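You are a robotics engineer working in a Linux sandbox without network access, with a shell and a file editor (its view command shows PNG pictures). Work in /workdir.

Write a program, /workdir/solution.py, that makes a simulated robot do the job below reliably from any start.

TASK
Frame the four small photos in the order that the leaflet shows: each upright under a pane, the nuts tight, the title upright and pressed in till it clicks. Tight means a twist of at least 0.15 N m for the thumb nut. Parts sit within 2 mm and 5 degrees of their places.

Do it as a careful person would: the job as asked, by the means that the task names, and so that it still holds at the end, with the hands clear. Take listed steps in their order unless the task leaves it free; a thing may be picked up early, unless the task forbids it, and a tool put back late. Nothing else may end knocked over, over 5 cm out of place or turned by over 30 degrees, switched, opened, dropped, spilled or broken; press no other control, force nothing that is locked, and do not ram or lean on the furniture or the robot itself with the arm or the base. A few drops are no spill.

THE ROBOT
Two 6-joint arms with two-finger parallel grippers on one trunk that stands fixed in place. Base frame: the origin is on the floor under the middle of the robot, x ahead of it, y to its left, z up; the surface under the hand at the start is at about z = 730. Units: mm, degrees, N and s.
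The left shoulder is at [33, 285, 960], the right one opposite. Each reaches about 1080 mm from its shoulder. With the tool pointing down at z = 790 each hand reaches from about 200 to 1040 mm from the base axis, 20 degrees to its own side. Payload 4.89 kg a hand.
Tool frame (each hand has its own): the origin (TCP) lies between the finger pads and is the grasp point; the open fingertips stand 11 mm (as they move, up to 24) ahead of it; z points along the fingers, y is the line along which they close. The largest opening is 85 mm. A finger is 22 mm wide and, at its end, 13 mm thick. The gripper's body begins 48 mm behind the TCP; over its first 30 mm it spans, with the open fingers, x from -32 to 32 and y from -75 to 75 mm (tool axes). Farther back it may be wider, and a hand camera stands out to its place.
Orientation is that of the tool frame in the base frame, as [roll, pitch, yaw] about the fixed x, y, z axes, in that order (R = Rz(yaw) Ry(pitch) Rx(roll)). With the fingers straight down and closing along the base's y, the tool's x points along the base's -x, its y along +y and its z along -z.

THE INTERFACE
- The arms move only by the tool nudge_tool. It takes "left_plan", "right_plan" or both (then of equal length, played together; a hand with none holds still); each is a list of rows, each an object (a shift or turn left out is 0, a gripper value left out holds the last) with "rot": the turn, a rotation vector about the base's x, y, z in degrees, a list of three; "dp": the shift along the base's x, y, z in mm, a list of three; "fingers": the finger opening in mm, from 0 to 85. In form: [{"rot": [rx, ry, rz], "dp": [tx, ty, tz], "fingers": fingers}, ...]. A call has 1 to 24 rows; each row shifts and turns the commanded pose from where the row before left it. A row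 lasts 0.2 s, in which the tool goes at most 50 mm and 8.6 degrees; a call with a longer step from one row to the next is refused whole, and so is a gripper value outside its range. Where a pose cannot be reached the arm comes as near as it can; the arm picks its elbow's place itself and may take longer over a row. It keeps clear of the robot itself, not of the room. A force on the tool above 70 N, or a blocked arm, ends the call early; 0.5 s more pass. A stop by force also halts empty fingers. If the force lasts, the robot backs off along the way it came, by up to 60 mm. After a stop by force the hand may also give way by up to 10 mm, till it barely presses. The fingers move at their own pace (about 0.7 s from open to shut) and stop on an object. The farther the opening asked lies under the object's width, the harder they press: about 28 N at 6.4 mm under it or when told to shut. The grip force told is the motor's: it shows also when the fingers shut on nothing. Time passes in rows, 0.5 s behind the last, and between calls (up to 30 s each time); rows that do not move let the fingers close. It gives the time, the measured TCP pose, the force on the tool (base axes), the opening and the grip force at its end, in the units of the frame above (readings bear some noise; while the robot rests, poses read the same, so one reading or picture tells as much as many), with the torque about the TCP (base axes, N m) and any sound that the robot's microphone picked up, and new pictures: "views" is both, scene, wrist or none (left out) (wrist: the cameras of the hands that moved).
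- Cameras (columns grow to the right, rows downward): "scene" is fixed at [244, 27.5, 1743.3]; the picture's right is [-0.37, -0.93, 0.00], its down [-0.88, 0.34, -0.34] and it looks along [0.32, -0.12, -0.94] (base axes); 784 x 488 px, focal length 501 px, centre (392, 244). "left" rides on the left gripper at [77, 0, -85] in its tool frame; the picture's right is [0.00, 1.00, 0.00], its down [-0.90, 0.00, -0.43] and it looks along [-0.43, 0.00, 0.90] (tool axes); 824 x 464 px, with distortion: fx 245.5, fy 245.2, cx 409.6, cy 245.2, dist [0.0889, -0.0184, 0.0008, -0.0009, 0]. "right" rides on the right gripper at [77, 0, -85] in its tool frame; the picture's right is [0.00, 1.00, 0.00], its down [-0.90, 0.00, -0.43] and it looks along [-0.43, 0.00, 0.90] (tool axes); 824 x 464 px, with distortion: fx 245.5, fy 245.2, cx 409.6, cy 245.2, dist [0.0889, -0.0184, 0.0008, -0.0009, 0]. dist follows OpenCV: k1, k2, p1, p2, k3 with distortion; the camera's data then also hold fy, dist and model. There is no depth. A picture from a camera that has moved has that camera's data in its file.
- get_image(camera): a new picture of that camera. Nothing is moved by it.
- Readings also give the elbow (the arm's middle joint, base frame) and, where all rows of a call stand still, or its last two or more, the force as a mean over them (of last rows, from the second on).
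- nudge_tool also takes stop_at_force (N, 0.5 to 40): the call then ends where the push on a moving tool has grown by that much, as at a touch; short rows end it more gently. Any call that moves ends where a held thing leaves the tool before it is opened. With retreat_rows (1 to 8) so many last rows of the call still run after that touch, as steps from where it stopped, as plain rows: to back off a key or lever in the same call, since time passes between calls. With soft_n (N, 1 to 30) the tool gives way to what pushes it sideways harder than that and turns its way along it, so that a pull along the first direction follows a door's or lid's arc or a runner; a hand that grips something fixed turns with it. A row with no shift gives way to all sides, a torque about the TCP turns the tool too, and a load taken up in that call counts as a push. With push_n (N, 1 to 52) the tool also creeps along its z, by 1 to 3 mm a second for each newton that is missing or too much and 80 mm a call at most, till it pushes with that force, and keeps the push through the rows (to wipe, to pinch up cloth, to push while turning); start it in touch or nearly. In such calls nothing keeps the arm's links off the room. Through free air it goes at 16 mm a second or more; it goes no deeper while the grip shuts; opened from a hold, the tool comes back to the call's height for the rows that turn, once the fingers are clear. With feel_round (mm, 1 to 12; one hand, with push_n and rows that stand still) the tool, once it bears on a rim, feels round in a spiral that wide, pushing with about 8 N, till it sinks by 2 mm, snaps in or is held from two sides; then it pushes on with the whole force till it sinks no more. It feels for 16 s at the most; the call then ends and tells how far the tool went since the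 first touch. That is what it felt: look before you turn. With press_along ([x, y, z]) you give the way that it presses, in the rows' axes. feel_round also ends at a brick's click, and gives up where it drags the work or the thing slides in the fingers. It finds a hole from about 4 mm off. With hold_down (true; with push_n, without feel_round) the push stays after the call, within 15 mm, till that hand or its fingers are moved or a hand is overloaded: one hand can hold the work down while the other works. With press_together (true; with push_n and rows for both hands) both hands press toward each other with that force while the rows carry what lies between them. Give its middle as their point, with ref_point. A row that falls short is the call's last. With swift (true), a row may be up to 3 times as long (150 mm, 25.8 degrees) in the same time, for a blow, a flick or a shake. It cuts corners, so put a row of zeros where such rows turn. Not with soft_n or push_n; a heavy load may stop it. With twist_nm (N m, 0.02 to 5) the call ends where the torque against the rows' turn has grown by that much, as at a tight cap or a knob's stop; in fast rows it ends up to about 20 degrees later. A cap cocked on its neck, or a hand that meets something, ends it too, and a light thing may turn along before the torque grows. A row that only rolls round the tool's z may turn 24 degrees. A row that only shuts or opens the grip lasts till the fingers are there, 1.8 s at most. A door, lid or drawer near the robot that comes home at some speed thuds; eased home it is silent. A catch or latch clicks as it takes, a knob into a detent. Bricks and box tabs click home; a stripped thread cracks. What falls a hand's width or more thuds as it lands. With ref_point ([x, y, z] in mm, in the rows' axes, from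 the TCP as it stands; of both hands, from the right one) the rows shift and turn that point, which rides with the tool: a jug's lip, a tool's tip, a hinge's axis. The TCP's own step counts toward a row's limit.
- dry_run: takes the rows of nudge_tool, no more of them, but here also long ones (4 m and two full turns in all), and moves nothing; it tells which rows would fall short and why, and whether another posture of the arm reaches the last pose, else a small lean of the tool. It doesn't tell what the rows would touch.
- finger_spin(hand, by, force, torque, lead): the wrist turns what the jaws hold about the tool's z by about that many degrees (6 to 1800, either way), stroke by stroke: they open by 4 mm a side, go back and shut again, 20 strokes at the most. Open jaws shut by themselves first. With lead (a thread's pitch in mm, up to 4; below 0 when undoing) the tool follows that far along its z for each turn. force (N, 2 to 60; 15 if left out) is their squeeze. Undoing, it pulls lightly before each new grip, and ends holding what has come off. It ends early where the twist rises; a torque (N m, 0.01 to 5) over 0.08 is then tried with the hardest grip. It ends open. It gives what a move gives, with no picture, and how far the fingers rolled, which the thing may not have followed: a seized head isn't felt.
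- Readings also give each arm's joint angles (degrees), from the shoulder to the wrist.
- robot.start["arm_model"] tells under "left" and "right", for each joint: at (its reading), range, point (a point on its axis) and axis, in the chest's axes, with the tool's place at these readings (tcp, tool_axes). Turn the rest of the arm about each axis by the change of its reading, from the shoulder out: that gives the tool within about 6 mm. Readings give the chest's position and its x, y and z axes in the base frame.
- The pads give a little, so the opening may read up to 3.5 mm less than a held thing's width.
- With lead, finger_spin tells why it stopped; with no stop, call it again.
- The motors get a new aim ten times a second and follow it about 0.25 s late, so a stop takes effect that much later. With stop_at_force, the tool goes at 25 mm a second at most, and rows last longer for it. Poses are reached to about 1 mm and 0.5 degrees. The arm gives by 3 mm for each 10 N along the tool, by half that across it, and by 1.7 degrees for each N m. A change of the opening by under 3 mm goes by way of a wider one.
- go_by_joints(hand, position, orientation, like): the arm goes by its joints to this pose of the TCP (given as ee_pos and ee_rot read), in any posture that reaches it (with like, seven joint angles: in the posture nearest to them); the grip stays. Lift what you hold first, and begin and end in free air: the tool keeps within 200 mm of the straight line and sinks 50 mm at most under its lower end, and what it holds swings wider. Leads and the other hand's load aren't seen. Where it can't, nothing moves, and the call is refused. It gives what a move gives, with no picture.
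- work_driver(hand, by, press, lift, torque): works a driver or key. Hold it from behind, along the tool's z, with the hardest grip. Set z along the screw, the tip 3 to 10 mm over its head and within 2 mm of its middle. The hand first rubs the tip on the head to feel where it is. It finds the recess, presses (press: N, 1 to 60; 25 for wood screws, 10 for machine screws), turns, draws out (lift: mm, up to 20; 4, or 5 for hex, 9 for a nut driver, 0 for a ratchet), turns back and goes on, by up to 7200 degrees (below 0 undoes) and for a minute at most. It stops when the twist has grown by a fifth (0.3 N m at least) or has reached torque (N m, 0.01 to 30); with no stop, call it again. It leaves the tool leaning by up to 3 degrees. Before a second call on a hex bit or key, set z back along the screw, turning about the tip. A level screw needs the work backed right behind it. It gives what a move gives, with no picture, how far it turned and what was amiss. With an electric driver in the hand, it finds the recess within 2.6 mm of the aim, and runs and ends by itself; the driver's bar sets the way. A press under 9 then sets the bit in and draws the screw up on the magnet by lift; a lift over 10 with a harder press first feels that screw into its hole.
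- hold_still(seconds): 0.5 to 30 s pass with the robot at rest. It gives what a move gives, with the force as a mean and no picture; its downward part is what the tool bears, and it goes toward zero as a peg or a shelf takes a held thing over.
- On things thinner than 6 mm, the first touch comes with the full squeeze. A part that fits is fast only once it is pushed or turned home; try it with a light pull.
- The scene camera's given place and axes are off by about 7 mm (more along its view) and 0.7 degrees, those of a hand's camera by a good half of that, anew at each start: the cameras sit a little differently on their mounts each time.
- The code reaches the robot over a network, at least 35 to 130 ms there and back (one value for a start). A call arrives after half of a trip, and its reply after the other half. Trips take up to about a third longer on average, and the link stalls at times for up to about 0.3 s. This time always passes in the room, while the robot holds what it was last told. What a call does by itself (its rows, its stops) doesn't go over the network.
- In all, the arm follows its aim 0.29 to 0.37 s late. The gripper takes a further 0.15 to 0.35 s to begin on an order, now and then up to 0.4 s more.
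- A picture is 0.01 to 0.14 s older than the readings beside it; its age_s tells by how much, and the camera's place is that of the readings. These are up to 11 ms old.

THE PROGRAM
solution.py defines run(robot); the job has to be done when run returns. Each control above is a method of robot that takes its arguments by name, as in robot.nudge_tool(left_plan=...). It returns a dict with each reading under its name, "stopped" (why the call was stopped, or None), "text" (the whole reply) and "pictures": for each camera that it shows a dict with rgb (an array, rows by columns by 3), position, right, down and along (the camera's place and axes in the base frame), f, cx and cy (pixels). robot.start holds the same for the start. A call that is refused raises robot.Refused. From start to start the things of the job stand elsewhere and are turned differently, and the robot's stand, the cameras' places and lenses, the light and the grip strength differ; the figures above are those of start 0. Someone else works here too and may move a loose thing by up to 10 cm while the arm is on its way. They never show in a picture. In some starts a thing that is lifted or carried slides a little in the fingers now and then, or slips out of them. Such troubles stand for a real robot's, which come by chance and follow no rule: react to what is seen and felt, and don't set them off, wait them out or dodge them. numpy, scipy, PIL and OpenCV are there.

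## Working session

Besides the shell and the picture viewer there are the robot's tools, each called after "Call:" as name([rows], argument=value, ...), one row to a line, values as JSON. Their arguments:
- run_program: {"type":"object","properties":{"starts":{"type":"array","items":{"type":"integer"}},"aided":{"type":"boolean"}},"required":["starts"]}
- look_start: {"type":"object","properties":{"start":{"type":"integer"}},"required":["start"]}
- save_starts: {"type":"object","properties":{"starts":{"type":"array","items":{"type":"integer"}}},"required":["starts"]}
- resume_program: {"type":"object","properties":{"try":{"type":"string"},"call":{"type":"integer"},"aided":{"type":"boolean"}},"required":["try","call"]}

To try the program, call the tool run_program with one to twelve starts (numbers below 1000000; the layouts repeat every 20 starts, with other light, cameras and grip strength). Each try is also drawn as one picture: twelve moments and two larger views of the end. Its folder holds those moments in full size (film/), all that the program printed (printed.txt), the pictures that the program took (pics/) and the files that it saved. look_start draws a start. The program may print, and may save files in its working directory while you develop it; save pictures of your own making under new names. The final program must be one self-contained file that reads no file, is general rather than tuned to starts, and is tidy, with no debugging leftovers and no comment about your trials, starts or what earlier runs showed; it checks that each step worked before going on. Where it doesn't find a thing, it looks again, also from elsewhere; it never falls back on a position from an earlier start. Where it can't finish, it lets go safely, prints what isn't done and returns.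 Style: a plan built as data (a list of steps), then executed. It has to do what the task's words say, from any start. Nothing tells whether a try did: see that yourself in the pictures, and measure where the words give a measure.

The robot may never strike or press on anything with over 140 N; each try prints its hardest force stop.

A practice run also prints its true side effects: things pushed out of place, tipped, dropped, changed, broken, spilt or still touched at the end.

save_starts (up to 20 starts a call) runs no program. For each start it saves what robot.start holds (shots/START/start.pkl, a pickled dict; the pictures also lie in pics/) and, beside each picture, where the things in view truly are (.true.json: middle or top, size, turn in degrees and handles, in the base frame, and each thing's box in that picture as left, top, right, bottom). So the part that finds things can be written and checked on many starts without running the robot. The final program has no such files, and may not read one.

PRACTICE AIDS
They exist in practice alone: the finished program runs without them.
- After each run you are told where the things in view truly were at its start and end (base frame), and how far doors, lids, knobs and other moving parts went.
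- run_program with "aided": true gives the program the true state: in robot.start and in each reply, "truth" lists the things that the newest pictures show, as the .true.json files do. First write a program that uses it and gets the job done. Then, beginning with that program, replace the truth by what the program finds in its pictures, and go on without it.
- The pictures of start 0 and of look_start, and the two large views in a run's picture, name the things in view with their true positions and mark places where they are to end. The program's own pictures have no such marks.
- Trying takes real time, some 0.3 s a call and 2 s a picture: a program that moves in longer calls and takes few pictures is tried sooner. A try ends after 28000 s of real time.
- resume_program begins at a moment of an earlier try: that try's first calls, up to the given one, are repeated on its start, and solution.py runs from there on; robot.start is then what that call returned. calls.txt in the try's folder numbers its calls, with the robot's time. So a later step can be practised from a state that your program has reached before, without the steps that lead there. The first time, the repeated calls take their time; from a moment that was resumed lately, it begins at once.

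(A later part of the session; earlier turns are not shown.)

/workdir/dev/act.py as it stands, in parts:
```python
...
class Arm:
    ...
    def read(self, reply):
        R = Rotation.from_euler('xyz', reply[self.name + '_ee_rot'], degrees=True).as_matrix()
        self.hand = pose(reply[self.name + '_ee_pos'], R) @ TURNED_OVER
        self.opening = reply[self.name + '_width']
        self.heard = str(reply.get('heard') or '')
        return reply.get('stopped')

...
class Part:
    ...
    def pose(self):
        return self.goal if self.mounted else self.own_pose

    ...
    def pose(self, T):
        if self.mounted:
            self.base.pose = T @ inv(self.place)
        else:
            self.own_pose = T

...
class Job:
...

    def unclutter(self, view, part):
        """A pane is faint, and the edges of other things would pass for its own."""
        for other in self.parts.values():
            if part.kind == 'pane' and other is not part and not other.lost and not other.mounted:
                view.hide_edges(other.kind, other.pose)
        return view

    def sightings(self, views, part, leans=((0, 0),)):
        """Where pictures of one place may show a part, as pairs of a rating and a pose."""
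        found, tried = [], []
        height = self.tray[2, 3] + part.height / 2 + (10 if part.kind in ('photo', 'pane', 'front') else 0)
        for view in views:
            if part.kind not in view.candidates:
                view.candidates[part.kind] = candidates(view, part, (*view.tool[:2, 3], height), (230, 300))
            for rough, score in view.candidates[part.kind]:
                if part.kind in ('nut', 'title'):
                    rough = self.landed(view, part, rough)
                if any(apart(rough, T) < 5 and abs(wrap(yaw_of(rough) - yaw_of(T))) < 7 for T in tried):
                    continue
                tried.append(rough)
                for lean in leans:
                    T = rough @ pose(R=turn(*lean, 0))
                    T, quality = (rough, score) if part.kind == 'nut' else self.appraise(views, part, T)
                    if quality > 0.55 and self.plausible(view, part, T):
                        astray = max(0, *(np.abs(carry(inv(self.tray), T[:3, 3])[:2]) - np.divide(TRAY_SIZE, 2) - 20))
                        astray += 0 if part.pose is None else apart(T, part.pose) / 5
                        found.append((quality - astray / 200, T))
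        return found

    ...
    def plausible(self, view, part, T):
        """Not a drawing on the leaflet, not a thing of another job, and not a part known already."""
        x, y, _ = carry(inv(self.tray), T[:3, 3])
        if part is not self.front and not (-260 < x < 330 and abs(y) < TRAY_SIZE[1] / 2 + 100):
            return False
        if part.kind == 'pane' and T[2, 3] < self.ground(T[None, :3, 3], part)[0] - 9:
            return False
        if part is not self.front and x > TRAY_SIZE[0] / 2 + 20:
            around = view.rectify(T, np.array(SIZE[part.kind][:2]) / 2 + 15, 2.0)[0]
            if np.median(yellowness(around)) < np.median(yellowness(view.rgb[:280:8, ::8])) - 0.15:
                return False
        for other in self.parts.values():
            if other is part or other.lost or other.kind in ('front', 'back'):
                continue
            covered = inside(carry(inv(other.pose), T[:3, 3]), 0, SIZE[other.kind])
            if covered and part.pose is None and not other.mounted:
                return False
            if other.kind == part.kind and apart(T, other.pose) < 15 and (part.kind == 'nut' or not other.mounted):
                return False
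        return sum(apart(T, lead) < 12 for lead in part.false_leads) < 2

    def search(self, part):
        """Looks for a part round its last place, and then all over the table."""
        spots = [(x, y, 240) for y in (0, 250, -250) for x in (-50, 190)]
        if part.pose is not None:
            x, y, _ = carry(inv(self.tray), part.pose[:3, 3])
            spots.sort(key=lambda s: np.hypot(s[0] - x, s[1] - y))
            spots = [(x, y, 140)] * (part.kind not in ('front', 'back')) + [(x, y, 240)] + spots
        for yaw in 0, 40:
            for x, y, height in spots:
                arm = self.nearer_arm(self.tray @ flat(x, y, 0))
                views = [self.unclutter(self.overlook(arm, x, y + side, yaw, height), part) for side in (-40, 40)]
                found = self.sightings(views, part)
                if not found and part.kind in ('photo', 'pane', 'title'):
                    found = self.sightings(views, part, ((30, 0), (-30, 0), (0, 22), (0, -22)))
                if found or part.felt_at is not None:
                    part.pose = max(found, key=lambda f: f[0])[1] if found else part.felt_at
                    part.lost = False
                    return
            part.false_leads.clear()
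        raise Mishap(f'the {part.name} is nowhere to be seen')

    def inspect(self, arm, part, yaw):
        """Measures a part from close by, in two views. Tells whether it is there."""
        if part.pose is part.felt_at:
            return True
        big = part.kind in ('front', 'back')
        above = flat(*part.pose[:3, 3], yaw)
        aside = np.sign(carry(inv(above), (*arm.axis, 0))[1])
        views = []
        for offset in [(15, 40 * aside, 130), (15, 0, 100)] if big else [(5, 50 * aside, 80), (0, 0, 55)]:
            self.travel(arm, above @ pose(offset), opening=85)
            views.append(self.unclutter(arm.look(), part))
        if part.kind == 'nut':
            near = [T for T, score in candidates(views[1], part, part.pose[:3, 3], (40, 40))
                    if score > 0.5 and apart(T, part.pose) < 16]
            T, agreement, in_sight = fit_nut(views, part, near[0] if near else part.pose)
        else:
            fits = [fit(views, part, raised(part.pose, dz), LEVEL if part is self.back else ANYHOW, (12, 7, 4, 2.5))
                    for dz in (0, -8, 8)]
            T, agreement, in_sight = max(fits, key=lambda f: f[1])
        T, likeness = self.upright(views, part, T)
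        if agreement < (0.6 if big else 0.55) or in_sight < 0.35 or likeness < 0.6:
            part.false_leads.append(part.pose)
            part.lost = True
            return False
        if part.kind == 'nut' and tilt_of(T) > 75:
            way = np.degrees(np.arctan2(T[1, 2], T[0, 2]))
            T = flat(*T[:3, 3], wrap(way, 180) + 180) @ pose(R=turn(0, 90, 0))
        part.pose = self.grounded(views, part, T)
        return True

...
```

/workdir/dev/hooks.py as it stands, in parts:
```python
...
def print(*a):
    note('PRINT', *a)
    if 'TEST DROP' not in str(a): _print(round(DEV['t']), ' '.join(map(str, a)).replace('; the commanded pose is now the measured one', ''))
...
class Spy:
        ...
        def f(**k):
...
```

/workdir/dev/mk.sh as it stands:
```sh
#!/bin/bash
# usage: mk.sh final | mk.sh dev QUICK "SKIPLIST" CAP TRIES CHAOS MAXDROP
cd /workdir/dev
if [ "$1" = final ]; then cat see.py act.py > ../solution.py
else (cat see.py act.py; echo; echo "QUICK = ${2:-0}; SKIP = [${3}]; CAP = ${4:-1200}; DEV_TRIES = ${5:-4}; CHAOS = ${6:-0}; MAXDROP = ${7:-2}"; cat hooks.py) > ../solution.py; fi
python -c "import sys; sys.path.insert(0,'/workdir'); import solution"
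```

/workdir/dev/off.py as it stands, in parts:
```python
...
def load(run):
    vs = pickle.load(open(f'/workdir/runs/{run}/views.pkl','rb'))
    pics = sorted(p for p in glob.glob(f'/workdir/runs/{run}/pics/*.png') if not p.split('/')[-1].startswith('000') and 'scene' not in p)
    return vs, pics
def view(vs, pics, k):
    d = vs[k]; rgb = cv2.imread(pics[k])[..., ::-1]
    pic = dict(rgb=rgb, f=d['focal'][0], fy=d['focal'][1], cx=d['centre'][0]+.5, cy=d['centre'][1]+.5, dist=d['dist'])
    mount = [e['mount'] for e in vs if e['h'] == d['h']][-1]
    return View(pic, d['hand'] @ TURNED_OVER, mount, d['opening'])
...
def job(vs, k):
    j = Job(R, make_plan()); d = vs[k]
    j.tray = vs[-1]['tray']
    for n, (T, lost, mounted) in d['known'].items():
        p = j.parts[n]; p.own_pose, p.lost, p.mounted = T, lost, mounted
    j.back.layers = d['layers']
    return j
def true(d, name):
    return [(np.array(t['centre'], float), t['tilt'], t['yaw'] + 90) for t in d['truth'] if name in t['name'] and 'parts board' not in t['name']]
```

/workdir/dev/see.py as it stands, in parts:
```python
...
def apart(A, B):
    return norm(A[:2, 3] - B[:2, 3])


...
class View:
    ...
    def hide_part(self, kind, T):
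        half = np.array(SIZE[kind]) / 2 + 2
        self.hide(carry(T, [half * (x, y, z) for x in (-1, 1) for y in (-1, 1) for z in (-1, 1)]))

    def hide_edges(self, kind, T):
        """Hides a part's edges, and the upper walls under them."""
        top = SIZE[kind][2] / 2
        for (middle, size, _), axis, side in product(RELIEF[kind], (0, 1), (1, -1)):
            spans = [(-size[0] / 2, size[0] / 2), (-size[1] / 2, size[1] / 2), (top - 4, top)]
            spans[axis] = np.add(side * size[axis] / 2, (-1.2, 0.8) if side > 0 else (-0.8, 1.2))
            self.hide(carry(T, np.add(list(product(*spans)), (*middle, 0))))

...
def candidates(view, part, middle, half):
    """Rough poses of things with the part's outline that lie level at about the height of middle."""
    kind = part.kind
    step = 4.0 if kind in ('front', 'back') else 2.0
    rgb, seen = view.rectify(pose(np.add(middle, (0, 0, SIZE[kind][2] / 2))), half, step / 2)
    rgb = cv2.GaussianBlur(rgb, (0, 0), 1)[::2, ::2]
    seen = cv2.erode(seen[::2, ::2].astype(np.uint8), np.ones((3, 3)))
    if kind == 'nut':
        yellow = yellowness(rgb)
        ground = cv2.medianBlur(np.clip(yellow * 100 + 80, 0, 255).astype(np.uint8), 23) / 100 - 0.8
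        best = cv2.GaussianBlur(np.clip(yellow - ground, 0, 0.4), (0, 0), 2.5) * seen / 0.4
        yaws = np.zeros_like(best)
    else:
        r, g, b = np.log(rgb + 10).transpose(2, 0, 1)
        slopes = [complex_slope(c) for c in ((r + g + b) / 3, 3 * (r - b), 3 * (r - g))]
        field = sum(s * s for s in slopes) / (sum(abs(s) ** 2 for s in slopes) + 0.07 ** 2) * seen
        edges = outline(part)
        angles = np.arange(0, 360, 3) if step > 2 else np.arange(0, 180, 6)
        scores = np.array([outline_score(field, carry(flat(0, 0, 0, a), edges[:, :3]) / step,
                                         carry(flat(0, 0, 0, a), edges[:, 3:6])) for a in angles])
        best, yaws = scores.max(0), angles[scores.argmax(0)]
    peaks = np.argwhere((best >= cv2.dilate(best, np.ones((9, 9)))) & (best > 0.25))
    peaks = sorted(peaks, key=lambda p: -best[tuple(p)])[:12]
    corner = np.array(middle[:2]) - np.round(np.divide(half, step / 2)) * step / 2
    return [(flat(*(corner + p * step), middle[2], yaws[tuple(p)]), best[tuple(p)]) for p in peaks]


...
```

```bash
cd /workdir; awk '$1>=1178 && $1<=1580' runs/014_start98/notes.txt | grep -v 'fit inspect\|look ' | cut -c1-260 | sed -n 18,80p
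```

```text
1194.1   fetched; home hand [755.6 132.5 791.5] y0.5 t0.2
1195.5       . 421 l nudge_ 2 [-1.1  2.  -7. ] []  -> [754.8 130.6 803.4] [-180.     0.6 -179.3] F [-0.2  0.5  0. ] w 21.5   
1197.9       . 422 l nudge_ 13 [  0.2   0.4 -12.3] [] {'stop_at_force': 4} -> [754.6 132.2 797.3] [ 180.     0.6 -179.2] F [-0.4  0.3  0.8] w 21.5 stopped in r  
1262.7       . 423 l finger 0  [] {'hand': 'left', 'by': 1800, 'lead': 1.0, 'torque': 0.25} -> [756.7 132.8 794.8] [179.5  -0.4  21. ] F [ 0.4 -0.5  0. ] w 32.6   1060.0
1263.8       . 424 l nudge_ 2 [ 0.   0.  -0.4] []  -> [756.6 132.9 794.6] [179.8   0.   21. ] F [ 0.4 -0.1  0.8] w 32.6   
1325.5       . 425 l finger 0  [] {'hand': 'left', 'by': 1800, 'lead': 1.0, 'torque': 0.25} -> [757.3 133.7 792.3] [179.2   0.3  21.2] F [0.3 0.4 0.9] w 32.6   900.0
1326.8       . 426 l nudge_ 2 [ 0.   0.  -0.1] []  -> [757.2 133.7 792.3] [-180.     0.3   21.3] F [ 0.5  0.1 -0.8] w 32.6   
1389.4       . 427 l finger 0  [] {'hand': 'left', 'by': 1800, 'lead': 1.0, 'torque': 0.25} -> [756.5 134.7 791.8] [-179.9    0.1  143. ] F [-0.3 -0.2  1.1] w 32.6   417.0
1390.6       . 428 l nudge_ 2 [0.  0.  0.4] []  -> [755.7 134.8 791.8] [-179.9    0.1  143. ] F [1.  0.8 0.6] w 32.6   
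1470.7       . 429 l finger 0  [] {'hand': 'left', 'by': 1800, 'lead': 1.0, 'torque': 0.25} -> [756.4 133.4 791.9] [-179.8    0.4   99.5] F [ 0.6  0.2 -0.1] w 32.6   582.0
1471.9       . 430 l nudge_ 2 [0.  0.  0.3] []  -> [755.6 133.7 791.9] [179.9  -0.1  99.5] F [-0.2  0.1 -0.4] w 32.6   
1473.1       . 431 l nudge_ 2 [ 0.   0.  18.4] []  -> [755.  132.7 810.4] [179.9  -0.1  99.5] F [-0.1 -0.5  0.3] w 32.6   
1474.6       . 432 l nudge_ 4 [ 0.   0.  89.6] []  -> [757.5 132.9 899.8] [179.9  -0.1  99.5] F [-0.1  0.3 -0.6] w 32.6   
1478.2       . 433 l nudge_ 14 [-306.1  386.8  100. ] []  -> [452.3 521.4 998.3] [-180.    -0.3 -179.9] F [0.1 0.2 0.6] w 32.6   
1482.4       . 434 r nudge_ 17 [ 375.8  465.2 -107.6] [85]  -> [819.1 -54.9 894.9] [ 179.9   -0.3 -179.7] F [-0.1 -0.2 -0.7] w 85.2   
1484.0       . 436 r nudge_ 3 [  1.2  40.  -30.5] [85]  -> [821.9 -14.9 861.8] [ 179.9   -0.2 -179.7] F [-0.4  0.   0.2] w 85.2   
1484.0     fit grounded front [810.2 -13.8 762.4] y0.4 t0.0 moved [-0.3 -0.3 -0. ] agree 0.76 sight 0.98 err [-0.8 -0.8  0.4] yaw 0.4 truetilt 0
1484.0   inspect front right True [810.2 -13.8 762.4] y0.4 t0.0
1485.6       . 438 r nudge_ 2 [ 0.   0.  37.7] []  -> [823.7 -16.8 899.9] [ 179.9   -0.2 -179.7] F [-0.3 -0.1  0.6] w 85.2   
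1489.8       . 439 r nudge_ 17 [-374.2 -504.7  100. ] []  -> [ 450.  -520.8 1000.5] [ 179.9   -0.2 -179.7] F [-0.1  1.1 -0.7] w 85.2   
1493.6       . 440 l nudge_ 15 [ 305.8 -386.4 -189.2] [0]  -> [754.8 133.3 810.8] [179.9  -0.2 180. ] F [ 0.1 -0.3 -0.2] w 0.0   
1494.6       . 441 l nudge_ 1 [0.3 0.1 3. ] [] {'stop_at_force': 3} -> [755.1 134.5 812.9] [-180.    -0.1 -180. ] F [-0.2 -0.3  0.1] w 0.0   
1499.3       . 442 l nudge_ 21 [  0.   0. -16.] [] {'stop_at_force': 3} -> [756.3 134.8 800.8] [-180.    -0.1 -180. ] F [-0.3  0.3  0. ] w 0.0 stopped in r  
1500.5       . 443 l nudge_ 2 [0.  0.  9.6] []  -> [756.4 134.8 811.2] [ 179.9   -0.1 -180. ] F [0.2 0.6 0.3] w 0.0   
1502.5       . 444 l nudge_ 1 [0 0 0] [85]  -> [756.4 134.7 811.2] [ 179.9   -0.1 -180. ] F [ 0.5 -1.2 -0.7] w 85.3   
1502.5   felt 776.7 at [756.3 133.8 781.4] y0.4 t0.0
1502.5 PRINT nut 3: the nut 3 is not tight
1504.0       . 445 l nudge_ 4 [ 0.   0.  89.4] []  -> [754.1 134.2 900.5] [-180.    -0.1 -180. ] F [-0.4 -0.8  0. ] w 85.3   
1507.6       . 446 l nudge_ 14 [-305.8  385.9   99.9] []  -> [448.8 520.4 999.5] [-180.    0. -180.] F [-1.  0.  0.] w 85.3   
1511.8       . 447 r nudge_ 17 [ 375.2  466.3 -107.7] [85]  -> [821.7 -55.3 897.5] [-180.    -0.3 -179.7] F [-0.3 -0.7  0.3] w 85.2   
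1513.3       . 449 r nudge_ 3 [  0.7  40.3 -31. ] [85]  -> [823.1 -13.9 864.1] [ 179.9   -0.2 -179.7] F [ 0.3 -0.4 -0.7] w 85.2   
1513.3     fit grounded front [810.3 -13.8 762.4] y0.4 t0.0 moved [-0.3 -0.1 -0. ] agree 0.79 sight 0.98 err [-0.7 -0.8  0.4] yaw 0.4 truetilt 0
1513.3   inspect front right True [810.3 -13.8 762.4] y0.4 t0.0
1515.7       . 451 r nudge_ 4 [-63.5  97.7 -11. ] [85]  -> [759.3  82.  851.7] [ 179.9   -0.2 -179.7] F [-0.2  0.3  0.2] w 85.2   
1517.2       . 453 r nudge_ 3 [ -4.6  50.4 -25. ] [85]  -> [755.3 134.  825.2] [ 179.9   -0.2 -179.7] F [ 0.1 -0.1 -0.4] w 85.2   
1517.2     fit_nut [756.1 134.7 771.8] y-108.2 t3.0 0.95 1.0 err [ 0.1  0.7 -0.2] yaw -27.2 truetilt 0
1517.2     fit grounded nut [756.1 134.7 771.8] y-109.3 t0.0 moved [ 0.  -0.1 -0. ] agree 0.94 sight 1.0 err [ 0.1  0.7 -0.2] yaw -28.3 truetilt 0
1517.2   inspect nut 3 right True [756.1 134.7 771.8] y-109.3 t0.0
1519.8       . 455 r nudge_ 2 [  0.1   0.8 -16. ] []  -> [757.2 134.  809.8] [ 179.9   -0.2 -179.7] F [ 0.3  0.5 -0.5] w 85.2   
1521.8       . 456 r nudge_ 1 [0 0 0] [33.0]  -> [757.3 134.1 809.9] [ 179.9   -0.2 -179.7] F [0.6 1.1 0.1] w 33.3   
1523.0       . 457 r nudge_ 2 [-0.2  0.1 -7.5] [] {'stop_at_force': 6} -> [756.3 134.3 803.2] [ 179.9   -0.2 -179.7] F [ 0.6 -0.3  0.5] w 33.3   
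1524.9       . 458 r nudge_ 6 [  0.   0. -10.] [] {'stop_at_force': 5} -> [757.3 133.3 793. ] [ 179.9   -0.2 -179.7] F [-0.9 -0.2 -0.6] w 33.3   
1526.5       . 459 r nudge_ 1 [0 0 0] [12]  -> [757.1 133.8 793.2] [ 179.8   -0.2 -179.7] F [-0.3  3.6  0.7] w 21.9   
1526.5   took nut 3 right held [ -0.9   0.  -21.4] y0.0 t0.2 direct True cost 18.77
1526.5   fetched; home hand False
```

```bash
cd /workdir; grep -h 'finger ' runs/014_start99/notes.txt runs/014_start82/notes.txt | cut -c1-330 | sed "s/{'hand.*}//"; grep -h 'inspect front' runs/014_start99/notes.txt | grep -v 'fit '; awk '$1>=795 && $1<=825' runs/014_start82/notes.txt | cut -c1-220
```

```text
 647.4       . 315 l finger 0  []  -> [877.3  23.4 796.3] [-179.     0.8    6.9] F [-0.4 -0.3  0.1] w 33.4   1080.0
 712.0       . 317 l finger 0  []  -> [877.8  23.  795. ] [-179.2    0.     7.5] F [ 0.3 -0.7  0.4] w 32.5   900.0
 759.2       . 319 l finger 0  []  -> [878.5  23.1 793.4] [-179.8    0.3  124.9] F [-0.6  0.1  0.4] w 32.5 the twist at the wrist rose to the torque asked for  233.0
 917.9       . 369 r finger 0  []  -> [ 806.4 -284.4  796.9] [-179.1    0.3   26.9] F [ 0.6  0.6 -0.7] w 32.5   1060.0
 981.8       . 371 r finger 0  []  -> [ 805.8 -283.9  795.8] [180.    0.2  27.2] F [-0.1 -0.6  0.6] w 32.5   900.0
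1028.4       . 373 r finger 0  []  -> [ 805.6 -283.9  793.8] [ 180.     0.2 -155.7] F [-0.9  0.5  0.5] w 32.5 the twist at the wrist rose to the torque asked for  242.0
1141.5       . 403 l finger 0  []  -> [773.   11.3 796.2] [179.1   0.1   6.3] F [ 0.1 -0.1 -0.3] w 32.7   1080.0
1206.8       . 405 l finger 0  []  -> [772.8  11.6 793.4] [179.2   0.1   6.6] F [0.1 0.1 0.2] w 32.7   900.0
1253.5       . 407 l finger 0  []  -> [773.4  11.1 793.1] [179.9   0.1 141.8] F [ 0.3 -0.7  0. ] w 33.8 the twist at the wrist rose to the torque asked for  199.0
1411.5       . 457 r finger 0  []  -> [ 909.2 -271.   796.2] [179.3   0.4  26.8] F [0.2 0.2 0. ] w 32.9   1060.0
1475.6       . 459 r finger 0  []  -> [ 908.4 -269.8  794.5] [179.5   0.2  27.3] F [-0.5 -0.1 -1. ] w 32.9   900.0
1522.9       . 461 r finger 0  []  -> [ 909.6 -269.9  793.3] [ 179.7    0.2 -128.2] F [-0.5 -0.5  0.6] w 32.9 the twist at the wrist rose to the torque asked for  245.0
 659.3       . 316 l finger 0  []  -> [857.1 243.8 796.2] [-179.9    0.2   30.7] F [-0.5  0.3  0. ] w 32.5   1050.0
 723.6       . 318 l finger 0  []  -> [857.1 243.3 793.8] [-179.9   -0.3   31. ] F [ 0.1 -0.5 -0.6] w 32.5   900.0
 759.9       . 320 l finger 0  []  -> [858.  242.9 792. ] [ 179.8    0.4 -151.9] F [1.  0.2 0. ] w 32.5 the twist at the wrist rose to the torque asked for  241.0
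 926.9       . 375 l finger 0  []  -> [750.8 -55.1 796.3] [-179.8    0.3    1.1] F [ 0.6 -0.4  0.2] w 32.4   1080.0
 991.2       . 377 l finger 0  []  -> [750.2 -55.1 793.4] [-179.5   -0.3    1.1] F [ 1.   0.7 -0.8] w 32.4   900.0
1027.7       . 379 l finger 0  []  -> [749.6 -55.7 794.2] [-179.9    0.   153.9] F [-0.1 -0.2  0. ] w 32.4 the twist at the wrist rose to the torque asked for  200.0
1169.8       . 423 l finger 0  []  -> [750.1 240.6 797.5] [-179.8    0.6   29.9] F [0.3 0.  0.3] w 32.2   1050.0
1233.5       . 425 l finger 0  []  -> [750.5 241.2 795.3] [179.7   0.6  30.2] F [0.  0.2 0. ] w 32.2   900.0
1269.3       . 427 l finger 0  []  -> [749.9 241.  794. ] [179.7   0.3 152.3] F [ 0.4 -0.2  0.1] w 32.2 the twist at the wrist rose to the torque asked for  211.0
1415.3       . 474 r finger 0  []  -> [855.4 -55.9 794.9] [179.8  -1.   40.3] F [-0.8  1.  -0.6] w 32.1   1040.0
1480.5       . 476 r finger 0  []  -> [856.  -55.3 793.3] [-179.9    0.    40.7] F [ 0.6  1.  -0.5] w 32.1   900.0
1526.0       . 478 r finger 0  []  -> [855.7 -56.3 792.7] [-179.9   -0.1  -89.8] F [ 0.  -0.9  0. ] w 32.1 the twist at the wrist rose to the torque asked for  226.0
 519.3   inspect front right True [ 664.4 -121.7  754. ] y-1.0 t0.0
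 771.6   inspect front right True [ 842.  -130.3  762.2] y6.4 t0.0
1032.8   inspect front right True [ 842.  -130.8  762.2] y6.3 t0.0
1265.6   inspect front right True [ 841.4 -130.1  762.2] y6.2 t0.0
1527.9   inspect front right True [ 840.6 -128.5  762.2] y6.2 t0.0
 795.1       . 343 l nudge_ 3 [ 0.   0.  39.8] []  -> [562.2 494.6 811.4] [-179.8    0.  -179.9] F [ 0.6 -0.8 -0.8] w 21.6   
 799.1       . 344 l nudge_ 16 [ 192.6 -547.4   -0.2] []  -> [753.7 -53.7 809.8] [ 179.9   -0.2 -179.4] F [ 0.1  0.4 -1.5] w 21.6   
 799.1     look 66
 799.1     fit check_seat nut [752.2 -54.  788.9] y5.8 t2.8 moved [-0.9 -0.3 -0.2] agree 0.92 sight 0.67 err [-0.8  0.   0.9] yaw -26.2 truetilt 1
 799.1     fit check_seat nut [752.1 -54.  789.1] y2.8 t0.2 moved [-1.  -0.3  0. ] agree 0.9 sight 0.67 err [-0.9  0.   1.1] yaw -29.2 truetilt 1
 799.1   seat True [ -0.5   0.  -20.7] y0.0 t0.0
 799.1     fit track front [804.8  94.  761.7] y0.7 t0.0 moved [-0.4 -1.1 -0. ] agree 0.88 sight 0.39 err [-0.2 -1.  -0.3] yaw -0.3 truetilt 0
 799.1   fetched; home hand [754.1 -54.4 792.5] y0.6 t0.0
 800.5       . 346 l nudge_ 2 [-0.1 -0.9 -5.9] []  -> [753.8 -55.  804.2] [ 179.9   -0.2 -179.4] F [-0.5  0.3  0.3] w 21.6   
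 802.7       . 347 l nudge_ 13 [  0.1   0.1 -12.2] [] {'stop_at_force': 4} -> [753.6 -53.8 799.7] [ 179.8   -0.2 -179.4] F [-0.6  0.2  0.3] w 21.6 stopped in r  
 820.1       . 348 l nudge_ 3 [0 0 0] [] {'push_n': 6, 'feel_round': 2} -> [754.  -53.9 799.5] [-179.9    0.2  179.8] F [3.9 0.1 5.6] w 21.6   
 820.1 PRINT nut 2: the nut 2 does not go in
 821.2       . 349 l nudge_ 2 [ 0.  0. 11.] []  -> [751.8 -53.9 807.2] [ 179.9   -0.1 -179.4] F [ 0.4 -0.3  0.2] w 21.6   
 823.2       . 350 l nudge_ 4 [-87.6  19.    1.7] []  -> [664.8 -35.4 807.8] [ 179.9   -0.1 -179.4] F [ 1.2 -0.7 -0.8] w 21.6   
```

```bash
cd /workdir/dev; cp act.py act_v3.py; cp see.py see_v3.py; python - <<'E'
s=open('see.py').read()
old="""        best = cv2.GaussianBlur(np.clip(yellow - ground, 0, 0.4), (0, 0), 2.5) * seen / 0.4
"""
new="""        brass = np.clip(yellow - ground, 0, 0.4) * (rgb[..., 0] > rgb[..., 1]) / 0.4
        best = cv2.GaussianBlur(brass, (0, 0), 2.5) * seen
"""
assert old in s; open('see.py','w').write(s.replace(old,new))
s=open('act.py').read()
old=s[s.index("    def unclutter("):s.index("    def sightings(")]
new='''    def unclutter(self, view, part):
        """Hides what would pass for the part: any edges for a faint pane, the title's brass for a nut."""
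        for other in self.parts.values():
            if other is part or other.lost:
                continue
            if part.kind == 'pane' and not other.mounted:
                view.hide_edges(other.kind, other.pose)
            if part.kind == 'nut' and other.kind == 'title':
                view.hide_part(other.kind, other.pose)
        return view

'''
s=s.replace(old,new)
old="        return sum(apart(T, lead) < 12 for lead in part.false_leads) < 2\n"
new="        return sum(apart(T, lead) < 12 for lead in part.false_leads + part.failed_hands[1:]) < 2\n"
assert old in s; s=s.replace(old,new)
old="            part.false_leads.clear()\n"
new="            part.false_leads, part.failed_hands = [], part.failed_hands[-1:]\n"
assert old in s; s=s.replace(old,new)
old="        if agreement < (0.6 if big else 0.55) or in_sight < 0.35 or likeness < 0.6:"
new="        if agreement < (0.55 if part.kind in ('photo', 'pane') else 0.62) or in_sight < 0.35 or likeness < 0.6:"
assert old in s; s=s.replace(old,new)
open('act.py','w').write(s)
E
cat > s1.py <<'E'
from off import *
for run in sys.argv[1:]:
    vs, pics = load(run); j = job(vs, 14)
    for p in j.parts.values():
        if p is not j.front: p.own_pose, p.lost = None, True
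    views = [view(vs, pics, k) for k in (2, 7, 8, 13)]
    for part in sorted(j.parts.values(), key=lambda part: part.kind == 'nut'):
        found = part.lost and [f for v in views for f in j.sightings([j.unclutter(v, part)], part)]
        if found:
            q, part.pose = max(found, key=lambda f: f[0]); part.lost = False
            ts = [t for k in (2,7,8,13) for t in true(vs[k], part.kind)]
            e = min(norm(t[0][:2] - part.pose[:2, 3]) for t in ts)
            if e > 5 or q < 0.7: print(run, part.name, round(q, 2), round(e, 1))
        elif part.lost: print(run, part.name, 'LOST')
E
python s1.py 014_start{82,83,89,92,98,99}
```

```text
014_start92 nut 3 0.67 1.2
014_start92 nut 4 0.66 1.7
```

```bash
cd /workdir/dev; ./mk.sh dev 1 "'spring photo','summer photo','fall photo','winter photo','pane 1','pane 2','pane 3','pane 4'" 1500 10 0.8 2
```

```text
(no output)
```

Call:
run_program(starts=[101,102,104,105,108,109,112,118], aided=true)

```text
start 101: the program ran to its end; ended at 1501 s after 851 calls; force stops 0; side effects: none; picture: runs/015_start101/film.png
truly, at the start (base frame, mm): pocketed back board middle [704.0, 42.0, 757.0], turned -91.0 degrees; small poppy photo middle [626.0, 378.0, 751.0], turned -87.0 degrees; acrylic pane middle [508.0, -290.0, 751.0], turned -94.0 degrees; small beach photo middle [515.0, 284.0, 751.0], turned -90.0 degrees; acrylic pane middle [509.0, -195.0, 751.0], turned -92.0 degrees; small autumn photo middle [625.0, 283.0, 751.0], turned -93.0 degrees; acrylic pane middle [618.0, -292.0, 751.0], turned -90.0 degrees; small snow photo middle [516.0, 379.0, 751.0], turned -96.0 degrees; acrylic pane middle [619.0, -197.0, 751.0], turned -88.0 degrees; four-window front middle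 [527.0, 44.0, 754.0], turned -91.0 degrees; thumb nut middle [806.0, 323.0, 740.0], turned 47.0 degrees; thumb nut middle [722.0, 316.0, 744.0], turned -30.0 degrees; thumb nut middle [770.0, 422.0, 744.0], turned -154.0 degrees; thumb nut middle [788.0, 243.0, 744.0], turned 167.0 degrees; title plate middle [795.0, -269.0, 745.0], turned -50.0 degrees; seasons frame parts board middle [622.0, 43.0, 739.0], turned -91.0 degrees
truly, at the end (base frame, mm): pocketed back board middle [704.0, 42.0, 757.0], turned -91.0 degrees; small poppy photo middle [626.0, 378.0, 751.0], turned -87.0 degrees; acrylic pane middle [508.0, -290.0, 751.0], turned -94.0 degrees; small beach photo middle [515.0, 284.0, 751.0], turned -90.0 degrees; acrylic pane middle [509.0, -195.0, 751.0], turned -92.0 degrees; small autumn photo middle [625.0, 283.0, 751.0], turned -93.0 degrees; acrylic pane middle [618.0, -292.0, 751.0], turned -90.0 degrees; small snow photo middle [516.0, 379.0, 751.0], turned -96.0 degrees; acrylic pane middle [619.0, -197.0, 751.0], turned -88.0 degrees; four-window front middle [669.0, 43.0, 777.0], turned -91.0 degrees; thumb nut middle [806.0, 323.0, 740.0], turned 47.0 degrees; thumb nut middle [722.0, 316.0, 744.0], turned -30.0 degrees; thumb nut middle [770.0, 422.0, 744.0], turned -154.0 degrees; thumb nut middle [788.0, 243.0, 744.0], turned 167.0 degrees; title plate middle [795.0, -269.0, 745.0], turned -50.0 degrees; seasons frame leaflet middle [962.0, 38.0, 863.0], turned -91.0 degrees
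394 front: the back could not be made out
698 front: the back could not be made out
1040 front: the back could not be made out
1351 front: the back could not be made out
1502 TIME CAP
1502 end; drops 2 feels 0 cpu 565 pics 360

start 102: the program ran to its end; ended at 1317 s after 672 calls; force stops 0; side effects: none; picture: runs/015_start102/film.png
truly, at the start (base frame, mm): pocketed back board middle [807.0, 100.0, 757.0], turned -90.0 degrees; small poppy photo middle [725.0, 435.0, 751.0], turned -86.0 degrees; acrylic pane middle [615.0, -235.0, 751.0], turned -93.0 degrees; small beach photo middle [615.0, 340.0, 751.0], turned -89.0 degrees; acrylic pane middle [615.0, -140.0, 751.0], turned -91.0 degrees; small autumn photo middle [725.0, 340.0, 751.0], turned -92.0 degrees; acrylic pane middle [725.0, -235.0, 751.0], turned -89.0 degrees; small snow photo middle [615.0, 435.0, 751.0], turned -95.0 degrees; acrylic pane middle [725.0, -140.0, 751.0], turned -87.0 degrees; four-window front middle [630.0, 100.0, 754.0], turned -90.0 degrees; thumb nut middle [562.0, 494.0, 744.0], turned -58.0 degrees; thumb nut middle [821.0, 365.0, 744.0], turned -66.0 degrees; thumb nut middle [544.0, 426.0, 740.0], turned 137.0 degrees; thumb nut middle [795.0, 508.0, 740.0], turned -154.0 degrees; title plate middle [884.0, -132.0, 745.0], turned 130.0 degrees; seasons frame parts board middle [725.0, 100.0, 739.0], turned -90.0 degrees
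truly, at the end (base frame, mm): pocketed back board middle [807.0, 100.0, 757.0], turned -90.0 degrees; small poppy photo middle [725.0, 435.0, 751.0], turned -86.0 degrees; acrylic pane middle [615.0, -235.0, 751.0], turned -93.0 degrees; small beach photo middle [615.0, 340.0, 751.0], turned -89.0 degrees; acrylic pane middle [615.0, -140.0, 751.0], turned -91.0 degrees; small autumn photo middle [725.0, 340.0, 751.0], turned -92.0 degrees; acrylic pane middle [725.0, -235.0, 751.0], turned -89.0 degrees; small snow photo middle [615.0, 435.0, 751.0], turned -95.0 degrees; acrylic pane middle [725.0, -140.0, 751.0], turned -87.0 degrees; four-window front middle [807.0, 101.0, 762.0], turned -90.0 degrees; thumb nut middle [562.0, 494.0, 744.0], turned -58.0 degrees; thumb nut middle [821.0, 365.0, 744.0], turned -66.0 degrees; thumb nut middle [543.0, 426.0, 740.0], turned 138.0 degrees; thumb nut middle [795.0, 508.0, 740.0], turned -153.0 degrees; title plate middle [884.0, -132.0, 745.0], turned 130.0 degrees
311 front: the back is nowhere to be seen
449 front: the back is nowhere to be seen
589 front: the back is nowhere to be seen
726 front: the back is nowhere to be seen
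873 front: the back is nowhere to be seen
1021 front: the back is nowhere to be seen
1172 front: the back is nowhere to be seen
1311 front: the back is nowhere to be seen
1311 Not done: front, nut 1, nut 2, nut 3, nut 4, title
1317 end; drops 2 feels 0 cpu 405 pics 255

start 104: the program ran to its end; ended at 780 s after 454 calls; force stops 0; side effects: none; picture: runs/015_start104/film.png
truly, at the start (base frame, mm): pocketed back board middle [707.0, 0.0, 757.0], turned -90.0 degrees; small poppy photo middle [625.0, 335.0, 751.0], turned -86.0 degrees; acrylic pane middle [515.0, -335.0, 751.0], turned -93.0 degrees; small beach photo middle [515.0, 240.0, 751.0], turned -89.0 degrees; acrylic pane middle [515.0, -240.0, 751.0], turned -91.0 degrees; small autumn photo middle [625.0, 240.0, 751.0], turned -92.0 degrees; acrylic pane middle [625.0, -335.0, 751.0], turned -89.0 degrees; small snow photo middle [515.0, 335.0, 751.0], turned -95.0 degrees; acrylic pane middle [625.0, -240.0, 751.0], turned -87.0 degrees; four-window front middle [530.0, 0.0, 754.0], turned -90.0 degrees; thumb nut middle [877.0, 281.0, 735.0], turned 91.0 degrees; thumb nut middle [724.0, 405.0, 741.0], turned -8.0 degrees; thumb nut middle [801.0, 408.0, 740.0], turned -56.0 degrees; thumb nut middle [768.0, 206.0, 744.0], turned -178.0 degrees; title plate middle [774.0, -338.0, 745.0], turned -99.0 degrees; seasons frame parts board middle [625.0, 0.0, 739.0], turned -90.0 degrees
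truly, at the end (base frame, mm): pocketed back board middle [708.0, 0.0, 757.0], turned -91.0 degrees; small poppy photo middle [625.0, 335.0, 751.0], turned -86.0 degrees; acrylic pane middle [515.0, -335.0, 751.0], turned -93.0 degrees; small beach photo middle [515.0, 240.0, 751.0], turned -89.0 degrees; acrylic pane middle [515.0, -240.0, 751.0], turned -91.0 degrees; small autumn photo middle [625.0, 240.0, 751.0], turned -92.0 degrees; acrylic pane middle [625.0, -335.0, 751.0], turned -89.0 degrees; small snow photo middle [515.0, 335.0, 751.0], turned -95.0 degrees; acrylic pane middle [625.0, -240.0, 751.0], turned -87.0 degrees; four-window front middle [708.0, -1.0, 762.0], turned -91.0 degrees; thumb nut middle [652.0, -147.0, 778.0], turned -9.0 degrees; thumb nut middle [758.0, -149.0, 778.0], turned 156.0 degrees; thumb nut middle [658.0, 149.0, 778.0], turned 161.0 degrees; thumb nut middle [764.0, 147.0, 778.0], turned 87.0 degrees; title plate middle [662.0, 0.0, 768.0], turned -91.0 degrees; round foot middle [720.0, -495.0, 739.0], turned -90.0 degrees
780 end; drops 10 feels 2 cpu 98 pics 114

start 105: the program ran to its end; ended at 1500 s after 876 calls; force stops 0; side effects: none; picture: runs/015_start105/film.png
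truly, at the start (base frame, mm): pocketed back board middle [893.0, -94.0, 757.0], turned 90.0 degrees; small poppy photo middle [775.0, 335.0, 751.0], turned -86.0 degrees; acrylic pane middle [665.0, -335.0, 751.0], turned -93.0 degrees; small beach photo middle [665.0, 240.0, 751.0], turned -89.0 degrees; acrylic pane middle [665.0, -240.0, 751.0], turned -91.0 degrees; small autumn photo middle [775.0, 240.0, 751.0], turned -92.0 degrees; acrylic pane middle [775.0, -335.0, 751.0], turned -89.0 degrees; small snow photo middle [665.0, 335.0, 751.0], turned -95.0 degrees; acrylic pane middle [775.0, -240.0, 751.0], turned -87.0 degrees; four-window front middle [680.0, 0.0, 754.0], turned -90.0 degrees; thumb nut middle [875.0, 410.0, 739.0], turned -7.0 degrees; thumb nut middle [846.0, 97.0, 744.0], turned 138.0 degrees; thumb nut middle [921.0, 408.0, 740.0], turned -3.0 degrees; thumb nut middle [975.0, 250.0, 735.0], turned 162.0 degrees; title plate middle [913.0, -359.0, 745.0], turned 153.0 degrees
truly, at the end (base frame, mm): pocketed back board middle [867.0, -86.0, 757.0], turned 98.0 degrees; small poppy photo middle [775.0, 335.0, 751.0], turned -86.0 degrees; acrylic pane middle [665.0, -335.0, 751.0], turned -93.0 degrees; small beach photo middle [665.0, 240.0, 751.0], turned -89.0 degrees; acrylic pane middle [665.0, -240.0, 751.0], turned -91.0 degrees; small autumn photo middle [775.0, 240.0, 751.0], turned -92.0 degrees; acrylic pane middle [775.0, -335.0, 751.0], turned -89.0 degrees; small snow photo middle [665.0, 335.0, 751.0], turned -95.0 degrees; acrylic pane middle [775.0, -240.0, 751.0], turned -87.0 degrees; four-window front middle [868.0, -86.0, 762.0], turned 98.0 degrees; thumb nut middle [794.0, 53.0, 778.0], turned 151.0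 degrees; thumb nut middle [836.0, -240.0, 778.0], turned 100.0 degrees; thumb nut middle [941.0, -225.0, 778.0], turned 161.0 degrees; thumb nut middle [898.0, 68.0, 778.0], turned 65.0 degrees; title plate middle [714.0, -136.0, 745.0], turned 180.0 degrees; seasons frame parts board middle [775.0, 0.0, 739.0], turned -90.0 degrees
400 nut 1: the nut 1 does not go in
824 nut 4: stopped in row 2 (left hand): the held thing left the tool
1133 title: the title could not be brought to its place
1265 title: the title could not be brought to its place
1395 title: the title could not be brought to its place
1500 TIME CAP
1500 end; drops 11 feels 2 cpu 141 pics 179

start 108: the program ran to its end; ended at 1384 s after 675 calls; force stops 0; side effects: none; picture: runs/015_start108/film.png
truly, at the start (base frame, mm): pocketed back board middle [796.0, 51.0, 757.0], turned -90.0 degrees; small poppy photo middle [716.0, 386.0, 751.0], turned -86.0 degrees; acrylic pane middle [602.0, -283.0, 751.0], turned -93.0 degrees; small beach photo middle [605.0, 292.0, 751.0], turned -89.0 degrees; acrylic pane middle [603.0, -188.0, 751.0], turned -91.0 degrees; small autumn photo middle [715.0, 291.0, 751.0], turned -92.0 degrees; acrylic pane middle [712.0, -284.0, 751.0], turned -89.0 degrees; small snow photo middle [606.0, 387.0, 751.0], turned -95.0 degrees; acrylic pane middle [713.0, -189.0, 751.0], turned -87.0 degrees; four-window front middle [619.0, 52.0, 754.0], turned -90.0 degrees; thumb nut middle [900.0, 337.0, 739.0], turned -169.0 degrees; thumb nut middle [836.0, 353.0, 744.0], turned -170.0 degrees; thumb nut middle [900.0, 233.0, 739.0], turned -171.0 degrees; thumb nut middle [761.0, 447.0, 744.0], turned 37.0 degrees; title plate middle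 [847.0, -197.0, 745.0], turned 138.0 degrees; seasons frame parts board middle [714.0, 51.0, 739.0], turned -90.0 degrees
truly, at the end (base frame, mm): pocketed back board middle [796.0, 51.0, 757.0], turned -90.0 degrees; small poppy photo middle [716.0, 386.0, 751.0], turned -86.0 degrees; acrylic pane middle [602.0, -283.0, 751.0], turned -93.0 degrees; small beach photo middle [605.0, 292.0, 751.0], turned -89.0 degrees; acrylic pane middle [603.0, -188.0, 751.0], turned -91.0 degrees; small autumn photo middle [715.0, 291.0, 751.0], turned -92.0 degrees; acrylic pane middle [712.0, -284.0, 751.0], turned -89.0 degrees; small snow photo middle [606.0, 387.0, 751.0], turned -95.0 degrees; acrylic pane middle [713.0, -189.0, 751.0], turned -87.0 degrees; four-window front middle [796.0, 50.0, 762.0], turned -90.0 degrees; thumb nut middle [900.0, 337.0, 739.0], turned -169.0 degrees; thumb nut middle [836.0, 353.0, 744.0], turned -170.0 degrees; thumb nut middle [900.0, 233.0, 739.0], turned -171.0 degrees; thumb nut middle [761.0, 447.0, 744.0], turned 37.0 degrees; title plate middle [847.0, -197.0, 745.0], turned 138.0 degrees
328 front: the back is nowhere to be seen
475 front: the back is nowhere to be seen
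622 front: the back is nowhere to be seen
770 front: the back is nowhere to be seen
920 front: the back is nowhere to be seen
1074 front: the back is nowhere to be seen
1230 front: the back is nowhere to be seen
1378 front: the back is nowhere to be seen
1378 Not done: front, nut 1, nut 2, nut 3, nut 4, title
1384 end; drops 2 feels 0 cpu 403 pics 255

start 109: the program ran to its end; ended at 629 s after 340 calls; force stops 0; side effects: none; picture: runs/015_start109/film.png
truly, at the start (base frame, mm): pocketed back board middle [789.0, -102.0, 757.0], turned -90.0 degrees; small poppy photo middle [709.0, 233.0, 751.0], turned -86.0 degrees; acrylic pane middle [595.0, -436.0, 751.0], turned -93.0 degrees; small beach photo middle [598.0, 139.0, 751.0], turned -89.0 degrees; acrylic pane middle [595.0, -341.0, 751.0], turned -91.0 degrees; small autumn photo middle [708.0, 138.0, 751.0], turned -92.0 degrees; acrylic pane middle [705.0, -437.0, 751.0], turned -89.0 degrees; small snow photo middle [599.0, 234.0, 751.0], turned -95.0 degrees; acrylic pane middle [705.0, -342.0, 751.0], turned -87.0 degrees; four-window front middle [612.0, -101.0, 754.0], turned -90.0 degrees; thumb nut middle [795.0, 129.0, 744.0], turned -180.0 degrees; thumb nut middle [751.0, 287.0, 744.0], turned 177.0 degrees; thumb nut middle [788.0, 184.0, 744.0], turned 21.0 degrees; thumb nut middle [877.0, 240.0, 744.0], turned -17.0 degrees; title plate middle [883.0, -432.0, 744.0], turned 165.0 degrees; seasons frame parts board middle [707.0, -102.0, 739.0], turned -90.0 degrees
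truly, at the end (base frame, mm): pocketed back board middle [788.0, -102.0, 757.0], turned -91.0 degrees; small poppy photo middle [709.0, 233.0, 751.0], turned -86.0 degrees; acrylic pane middle [595.0, -436.0, 751.0], turned -93.0 degrees; small beach photo middle [598.0, 139.0, 751.0], turned -89.0 degrees; acrylic pane middle [595.0, -341.0, 751.0], turned -91.0 degrees; small autumn photo middle [708.0, 138.0, 751.0], turned -92.0 degrees; acrylic pane middle [705.0, -437.0, 751.0], turned -89.0 degrees; small snow photo middle [599.0, 234.0, 751.0], turned -95.0 degrees; acrylic pane middle [705.0, -342.0, 751.0], turned -87.0 degrees; four-window front middle [788.0, -102.0, 762.0], turned -90.0 degrees; thumb nut middle [843.0, 46.0, 778.0], turned 80.0 degrees; thumb nut middle [840.0, -250.0, 778.0], turned 62.0 degrees; thumb nut middle [734.0, -249.0, 778.0], turned -87.0 degrees; thumb nut middle [737.0, 47.0, 778.0], turned -116.0 degrees; title plate middle [742.0, -102.0, 768.0], turned -90.0 degrees
629 end; drops 5 feels 1 cpu 75 pics 80

start 112: the program ran to its end; ended at 1047 s after 605 calls; force stops 0; side effects: none; picture: runs/015_start112/film.png
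truly, at the start (base frame, mm): pocketed back board middle [705.0, -14.0, 757.0], turned -90.0 degrees; small poppy photo middle [622.0, 320.0, 751.0], turned -86.0 degrees; acrylic pane middle [515.0, -350.0, 751.0], turned -93.0 degrees; small beach photo middle [512.0, 225.0, 751.0], turned -89.0 degrees; acrylic pane middle [514.0, -255.0, 751.0], turned -91.0 degrees; small autumn photo middle [622.0, 225.0, 751.0], turned -92.0 degrees; acrylic pane middle [625.0, -350.0, 751.0], turned -89.0 degrees; small snow photo middle [512.0, 320.0, 751.0], turned -95.0 degrees; acrylic pane middle [624.0, -255.0, 751.0], turned -87.0 degrees; four-window front middle [528.0, -15.0, 754.0], turned -90.0 degrees; thumb nut middle [754.0, 342.0, 744.0], turned 65.0 degrees; thumb nut middle [805.0, -68.0, 740.0], turned -173.0 degrees; thumb nut middle [606.0, 392.0, 740.0], turned -170.0 degrees; thumb nut middle [436.0, 332.0, 741.0], turned 86.0 degrees; title plate middle [785.0, -298.0, 745.0], turned -61.0 degrees; round foot middle [720.0, -495.0, 739.0], turned -90.0 degrees
truly, at the end (base frame, mm): pocketed back board middle [709.0, -17.0, 757.0], turned -92.0 degrees; small poppy photo middle [622.0, 320.0, 751.0], turned -86.0 degrees; acrylic pane middle [515.0, -350.0, 751.0], turned -93.0 degrees; small beach photo middle [512.0, 225.0, 751.0], turned -89.0 degrees; acrylic pane middle [514.0, -255.0, 751.0], turned -91.0 degrees; small autumn photo middle [622.0, 225.0, 751.0], turned -92.0 degrees; acrylic pane middle [625.0, -350.0, 751.0], turned -89.0 degrees; small snow photo middle [512.0, 320.0, 751.0], turned -95.0 degrees; acrylic pane middle [624.0, -255.0, 751.0], turned -87.0 degrees; four-window front middle [709.0, -18.0, 762.0], turned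 -92.0 degrees; thumb nut middle [767.0, 129.0, 778.0], turned -37.0 degrees; thumb nut middle [651.0, -163.0, 778.0], turned -88.0 degrees; thumb nut middle [756.0, -167.0, 772.0], turned 176.0 degrees; thumb nut middle [661.0, 133.0, 778.0], turned 80.0 degrees; title plate middle [663.0, -16.0, 768.0], turned -92.0 degrees; round foot middle [720.0, -495.0, 739.0], turned -90.0 degrees
290 nut 2: the fingers met something beside the nut 2
725 title: the title does not click in
726 While setting the title down: the arm fell short
778 title: the title does not click in
780 While setting the title down: the arm fell short
831 title: the title does not click in
832 While setting the title down: the arm fell short
872 title: the title does not click in
873 While setting the title down: the arm fell short
915 title: the title does not click in
916 While setting the title down: the arm fell short
1000 title: the title does not click in
1001 While setting the title down: the arm fell short
1047 end; drops 9 feels 15 cpu 138 pics 157

start 118: the program ran to its end; ended at 1500 s after 742 calls; force stops 0; side effects: none; picture: runs/015_start118/film.png
truly, at the start (base frame, mm): pocketed back board middle [809.0, -10.0, 757.0], turned -89.0 degrees; small poppy photo middle [719.0, 323.0, 751.0], turned -85.0 degrees; acrylic pane middle [625.0, -349.0, 751.0], turned -92.0 degrees; small beach photo middle [611.0, 225.0, 751.0], turned -88.0 degrees; acrylic pane middle [622.0, -254.0, 751.0], turned -90.0 degrees; small autumn photo middle [721.0, 228.0, 751.0], turned -91.0 degrees; acrylic pane middle [735.0, -347.0, 751.0], turned -88.0 degrees; small snow photo middle [609.0, 320.0, 751.0], turned -94.0 degrees; acrylic pane middle [732.0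, -252.0, 751.0], turned -86.0 degrees; four-window front middle [632.0, -14.0, 754.0], turned -89.0 degrees; thumb nut middle [809.0, 365.0, 744.0], turned -176.0 degrees; thumb nut middle [904.0, 165.0, 740.0], turned -143.0 degrees; thumb nut middle [788.0, 289.0, 744.0], turned 27.0 degrees; thumb nut middle [910.0, 121.0, 741.0], turned -92.0 degrees; title plate middle [835.0, -218.0, 745.0], turned -11.0 degrees; round foot middle [820.0, -495.0, 739.0], turned -90.0 degrees
truly, at the end (base frame, mm): pocketed back board middle [859.0, -12.0, 757.0], turned -110.0 degrees; small poppy photo middle [719.0, 323.0, 751.0], turned -85.0 degrees; acrylic pane middle [625.0, -349.0, 751.0], turned -92.0 degrees; small beach photo middle [611.0, 225.0, 751.0], turned -88.0 degrees; acrylic pane middle [623.0, -254.0, 751.0], turned -90.0 degrees; small autumn photo middle [721.0, 228.0, 751.0], turned -91.0 degrees; acrylic pane middle [735.0, -347.0, 751.0], turned -88.0 degrees; small snow photo middle [609.0, 320.0, 751.0], turned -94.0 degrees; acrylic pane middle [733.0, -252.0, 751.0], turned -86.0 degrees; four-window front middle [860.0, -12.0, 762.0], turned -110.0 degrees; thumb nut middle [959.0, 109.0, 778.0], turned 75.0 degrees; thumb nut middle [905.0, 165.0, 740.0], turned -144.0 degrees; thumb nut middle [758.0, -133.0, 778.0], turned -61.0 degrees; thumb nut middle [897.0, 76.0, 749.0], turned -31.0 degrees; title plate middle [835.0, -218.0, 745.0], turned -11.0 degrees; seasons frame leaflet middle [1063.0, 53.0, 863.0], turned -99.0 degrees
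191 nut 1: the nut 1 is not in the fingers
263 drew out nut 1 [776.1 354.  744.6] y-144.7 t0.0
433 nut 2: the nut 2 is not in the fingers
436 nut 2: the arm fell short
467 nut 2: stopped in row 4 (right hand): the held thing left the tool
670 drew out nut 3 [847.6  87.7 749.6] y-166.6 t0.0
722 drew out nut 3 [865.9  86.7 749.8] y-171.3 t0.0
777 drew out nut 3 [884.3  84.5 753.3] y140.0 t14.0
780 nut 3: the nut 3 could not be taken up
902 nut 3: the nut 3 could not be taken up
1147 drew out nut 3 [901.2  82.1 749. ] y-171.1 t0.0
1147 nut 3: the nut 3 could not be taken up
1219 drew out nut 3 [918.3  78.7 749. ] y147.1 t0.0
1271 drew out nut 3 [887.9  89.7 749.7] y115.6 t0.0
1324 drew out nut 3 [930.8  75.9 747.9] y169.7 t0.0
1324 nut 3: the nut 3 could not be taken up
1396 drew out nut 3 [904.2  89.7 749.9] y112.6 t0.0
1449 drew out nut 3 [930.8  76.  749. ] y128.2 t0.0
1499 drew out nut 3 [930.9  76.2 749. ] y152.0 t0.0
1499 nut 3: the nut 3 could not be taken up
1500 TIME CAP
1500 end; drops 5 feels 2 cpu 803 pics 246
```

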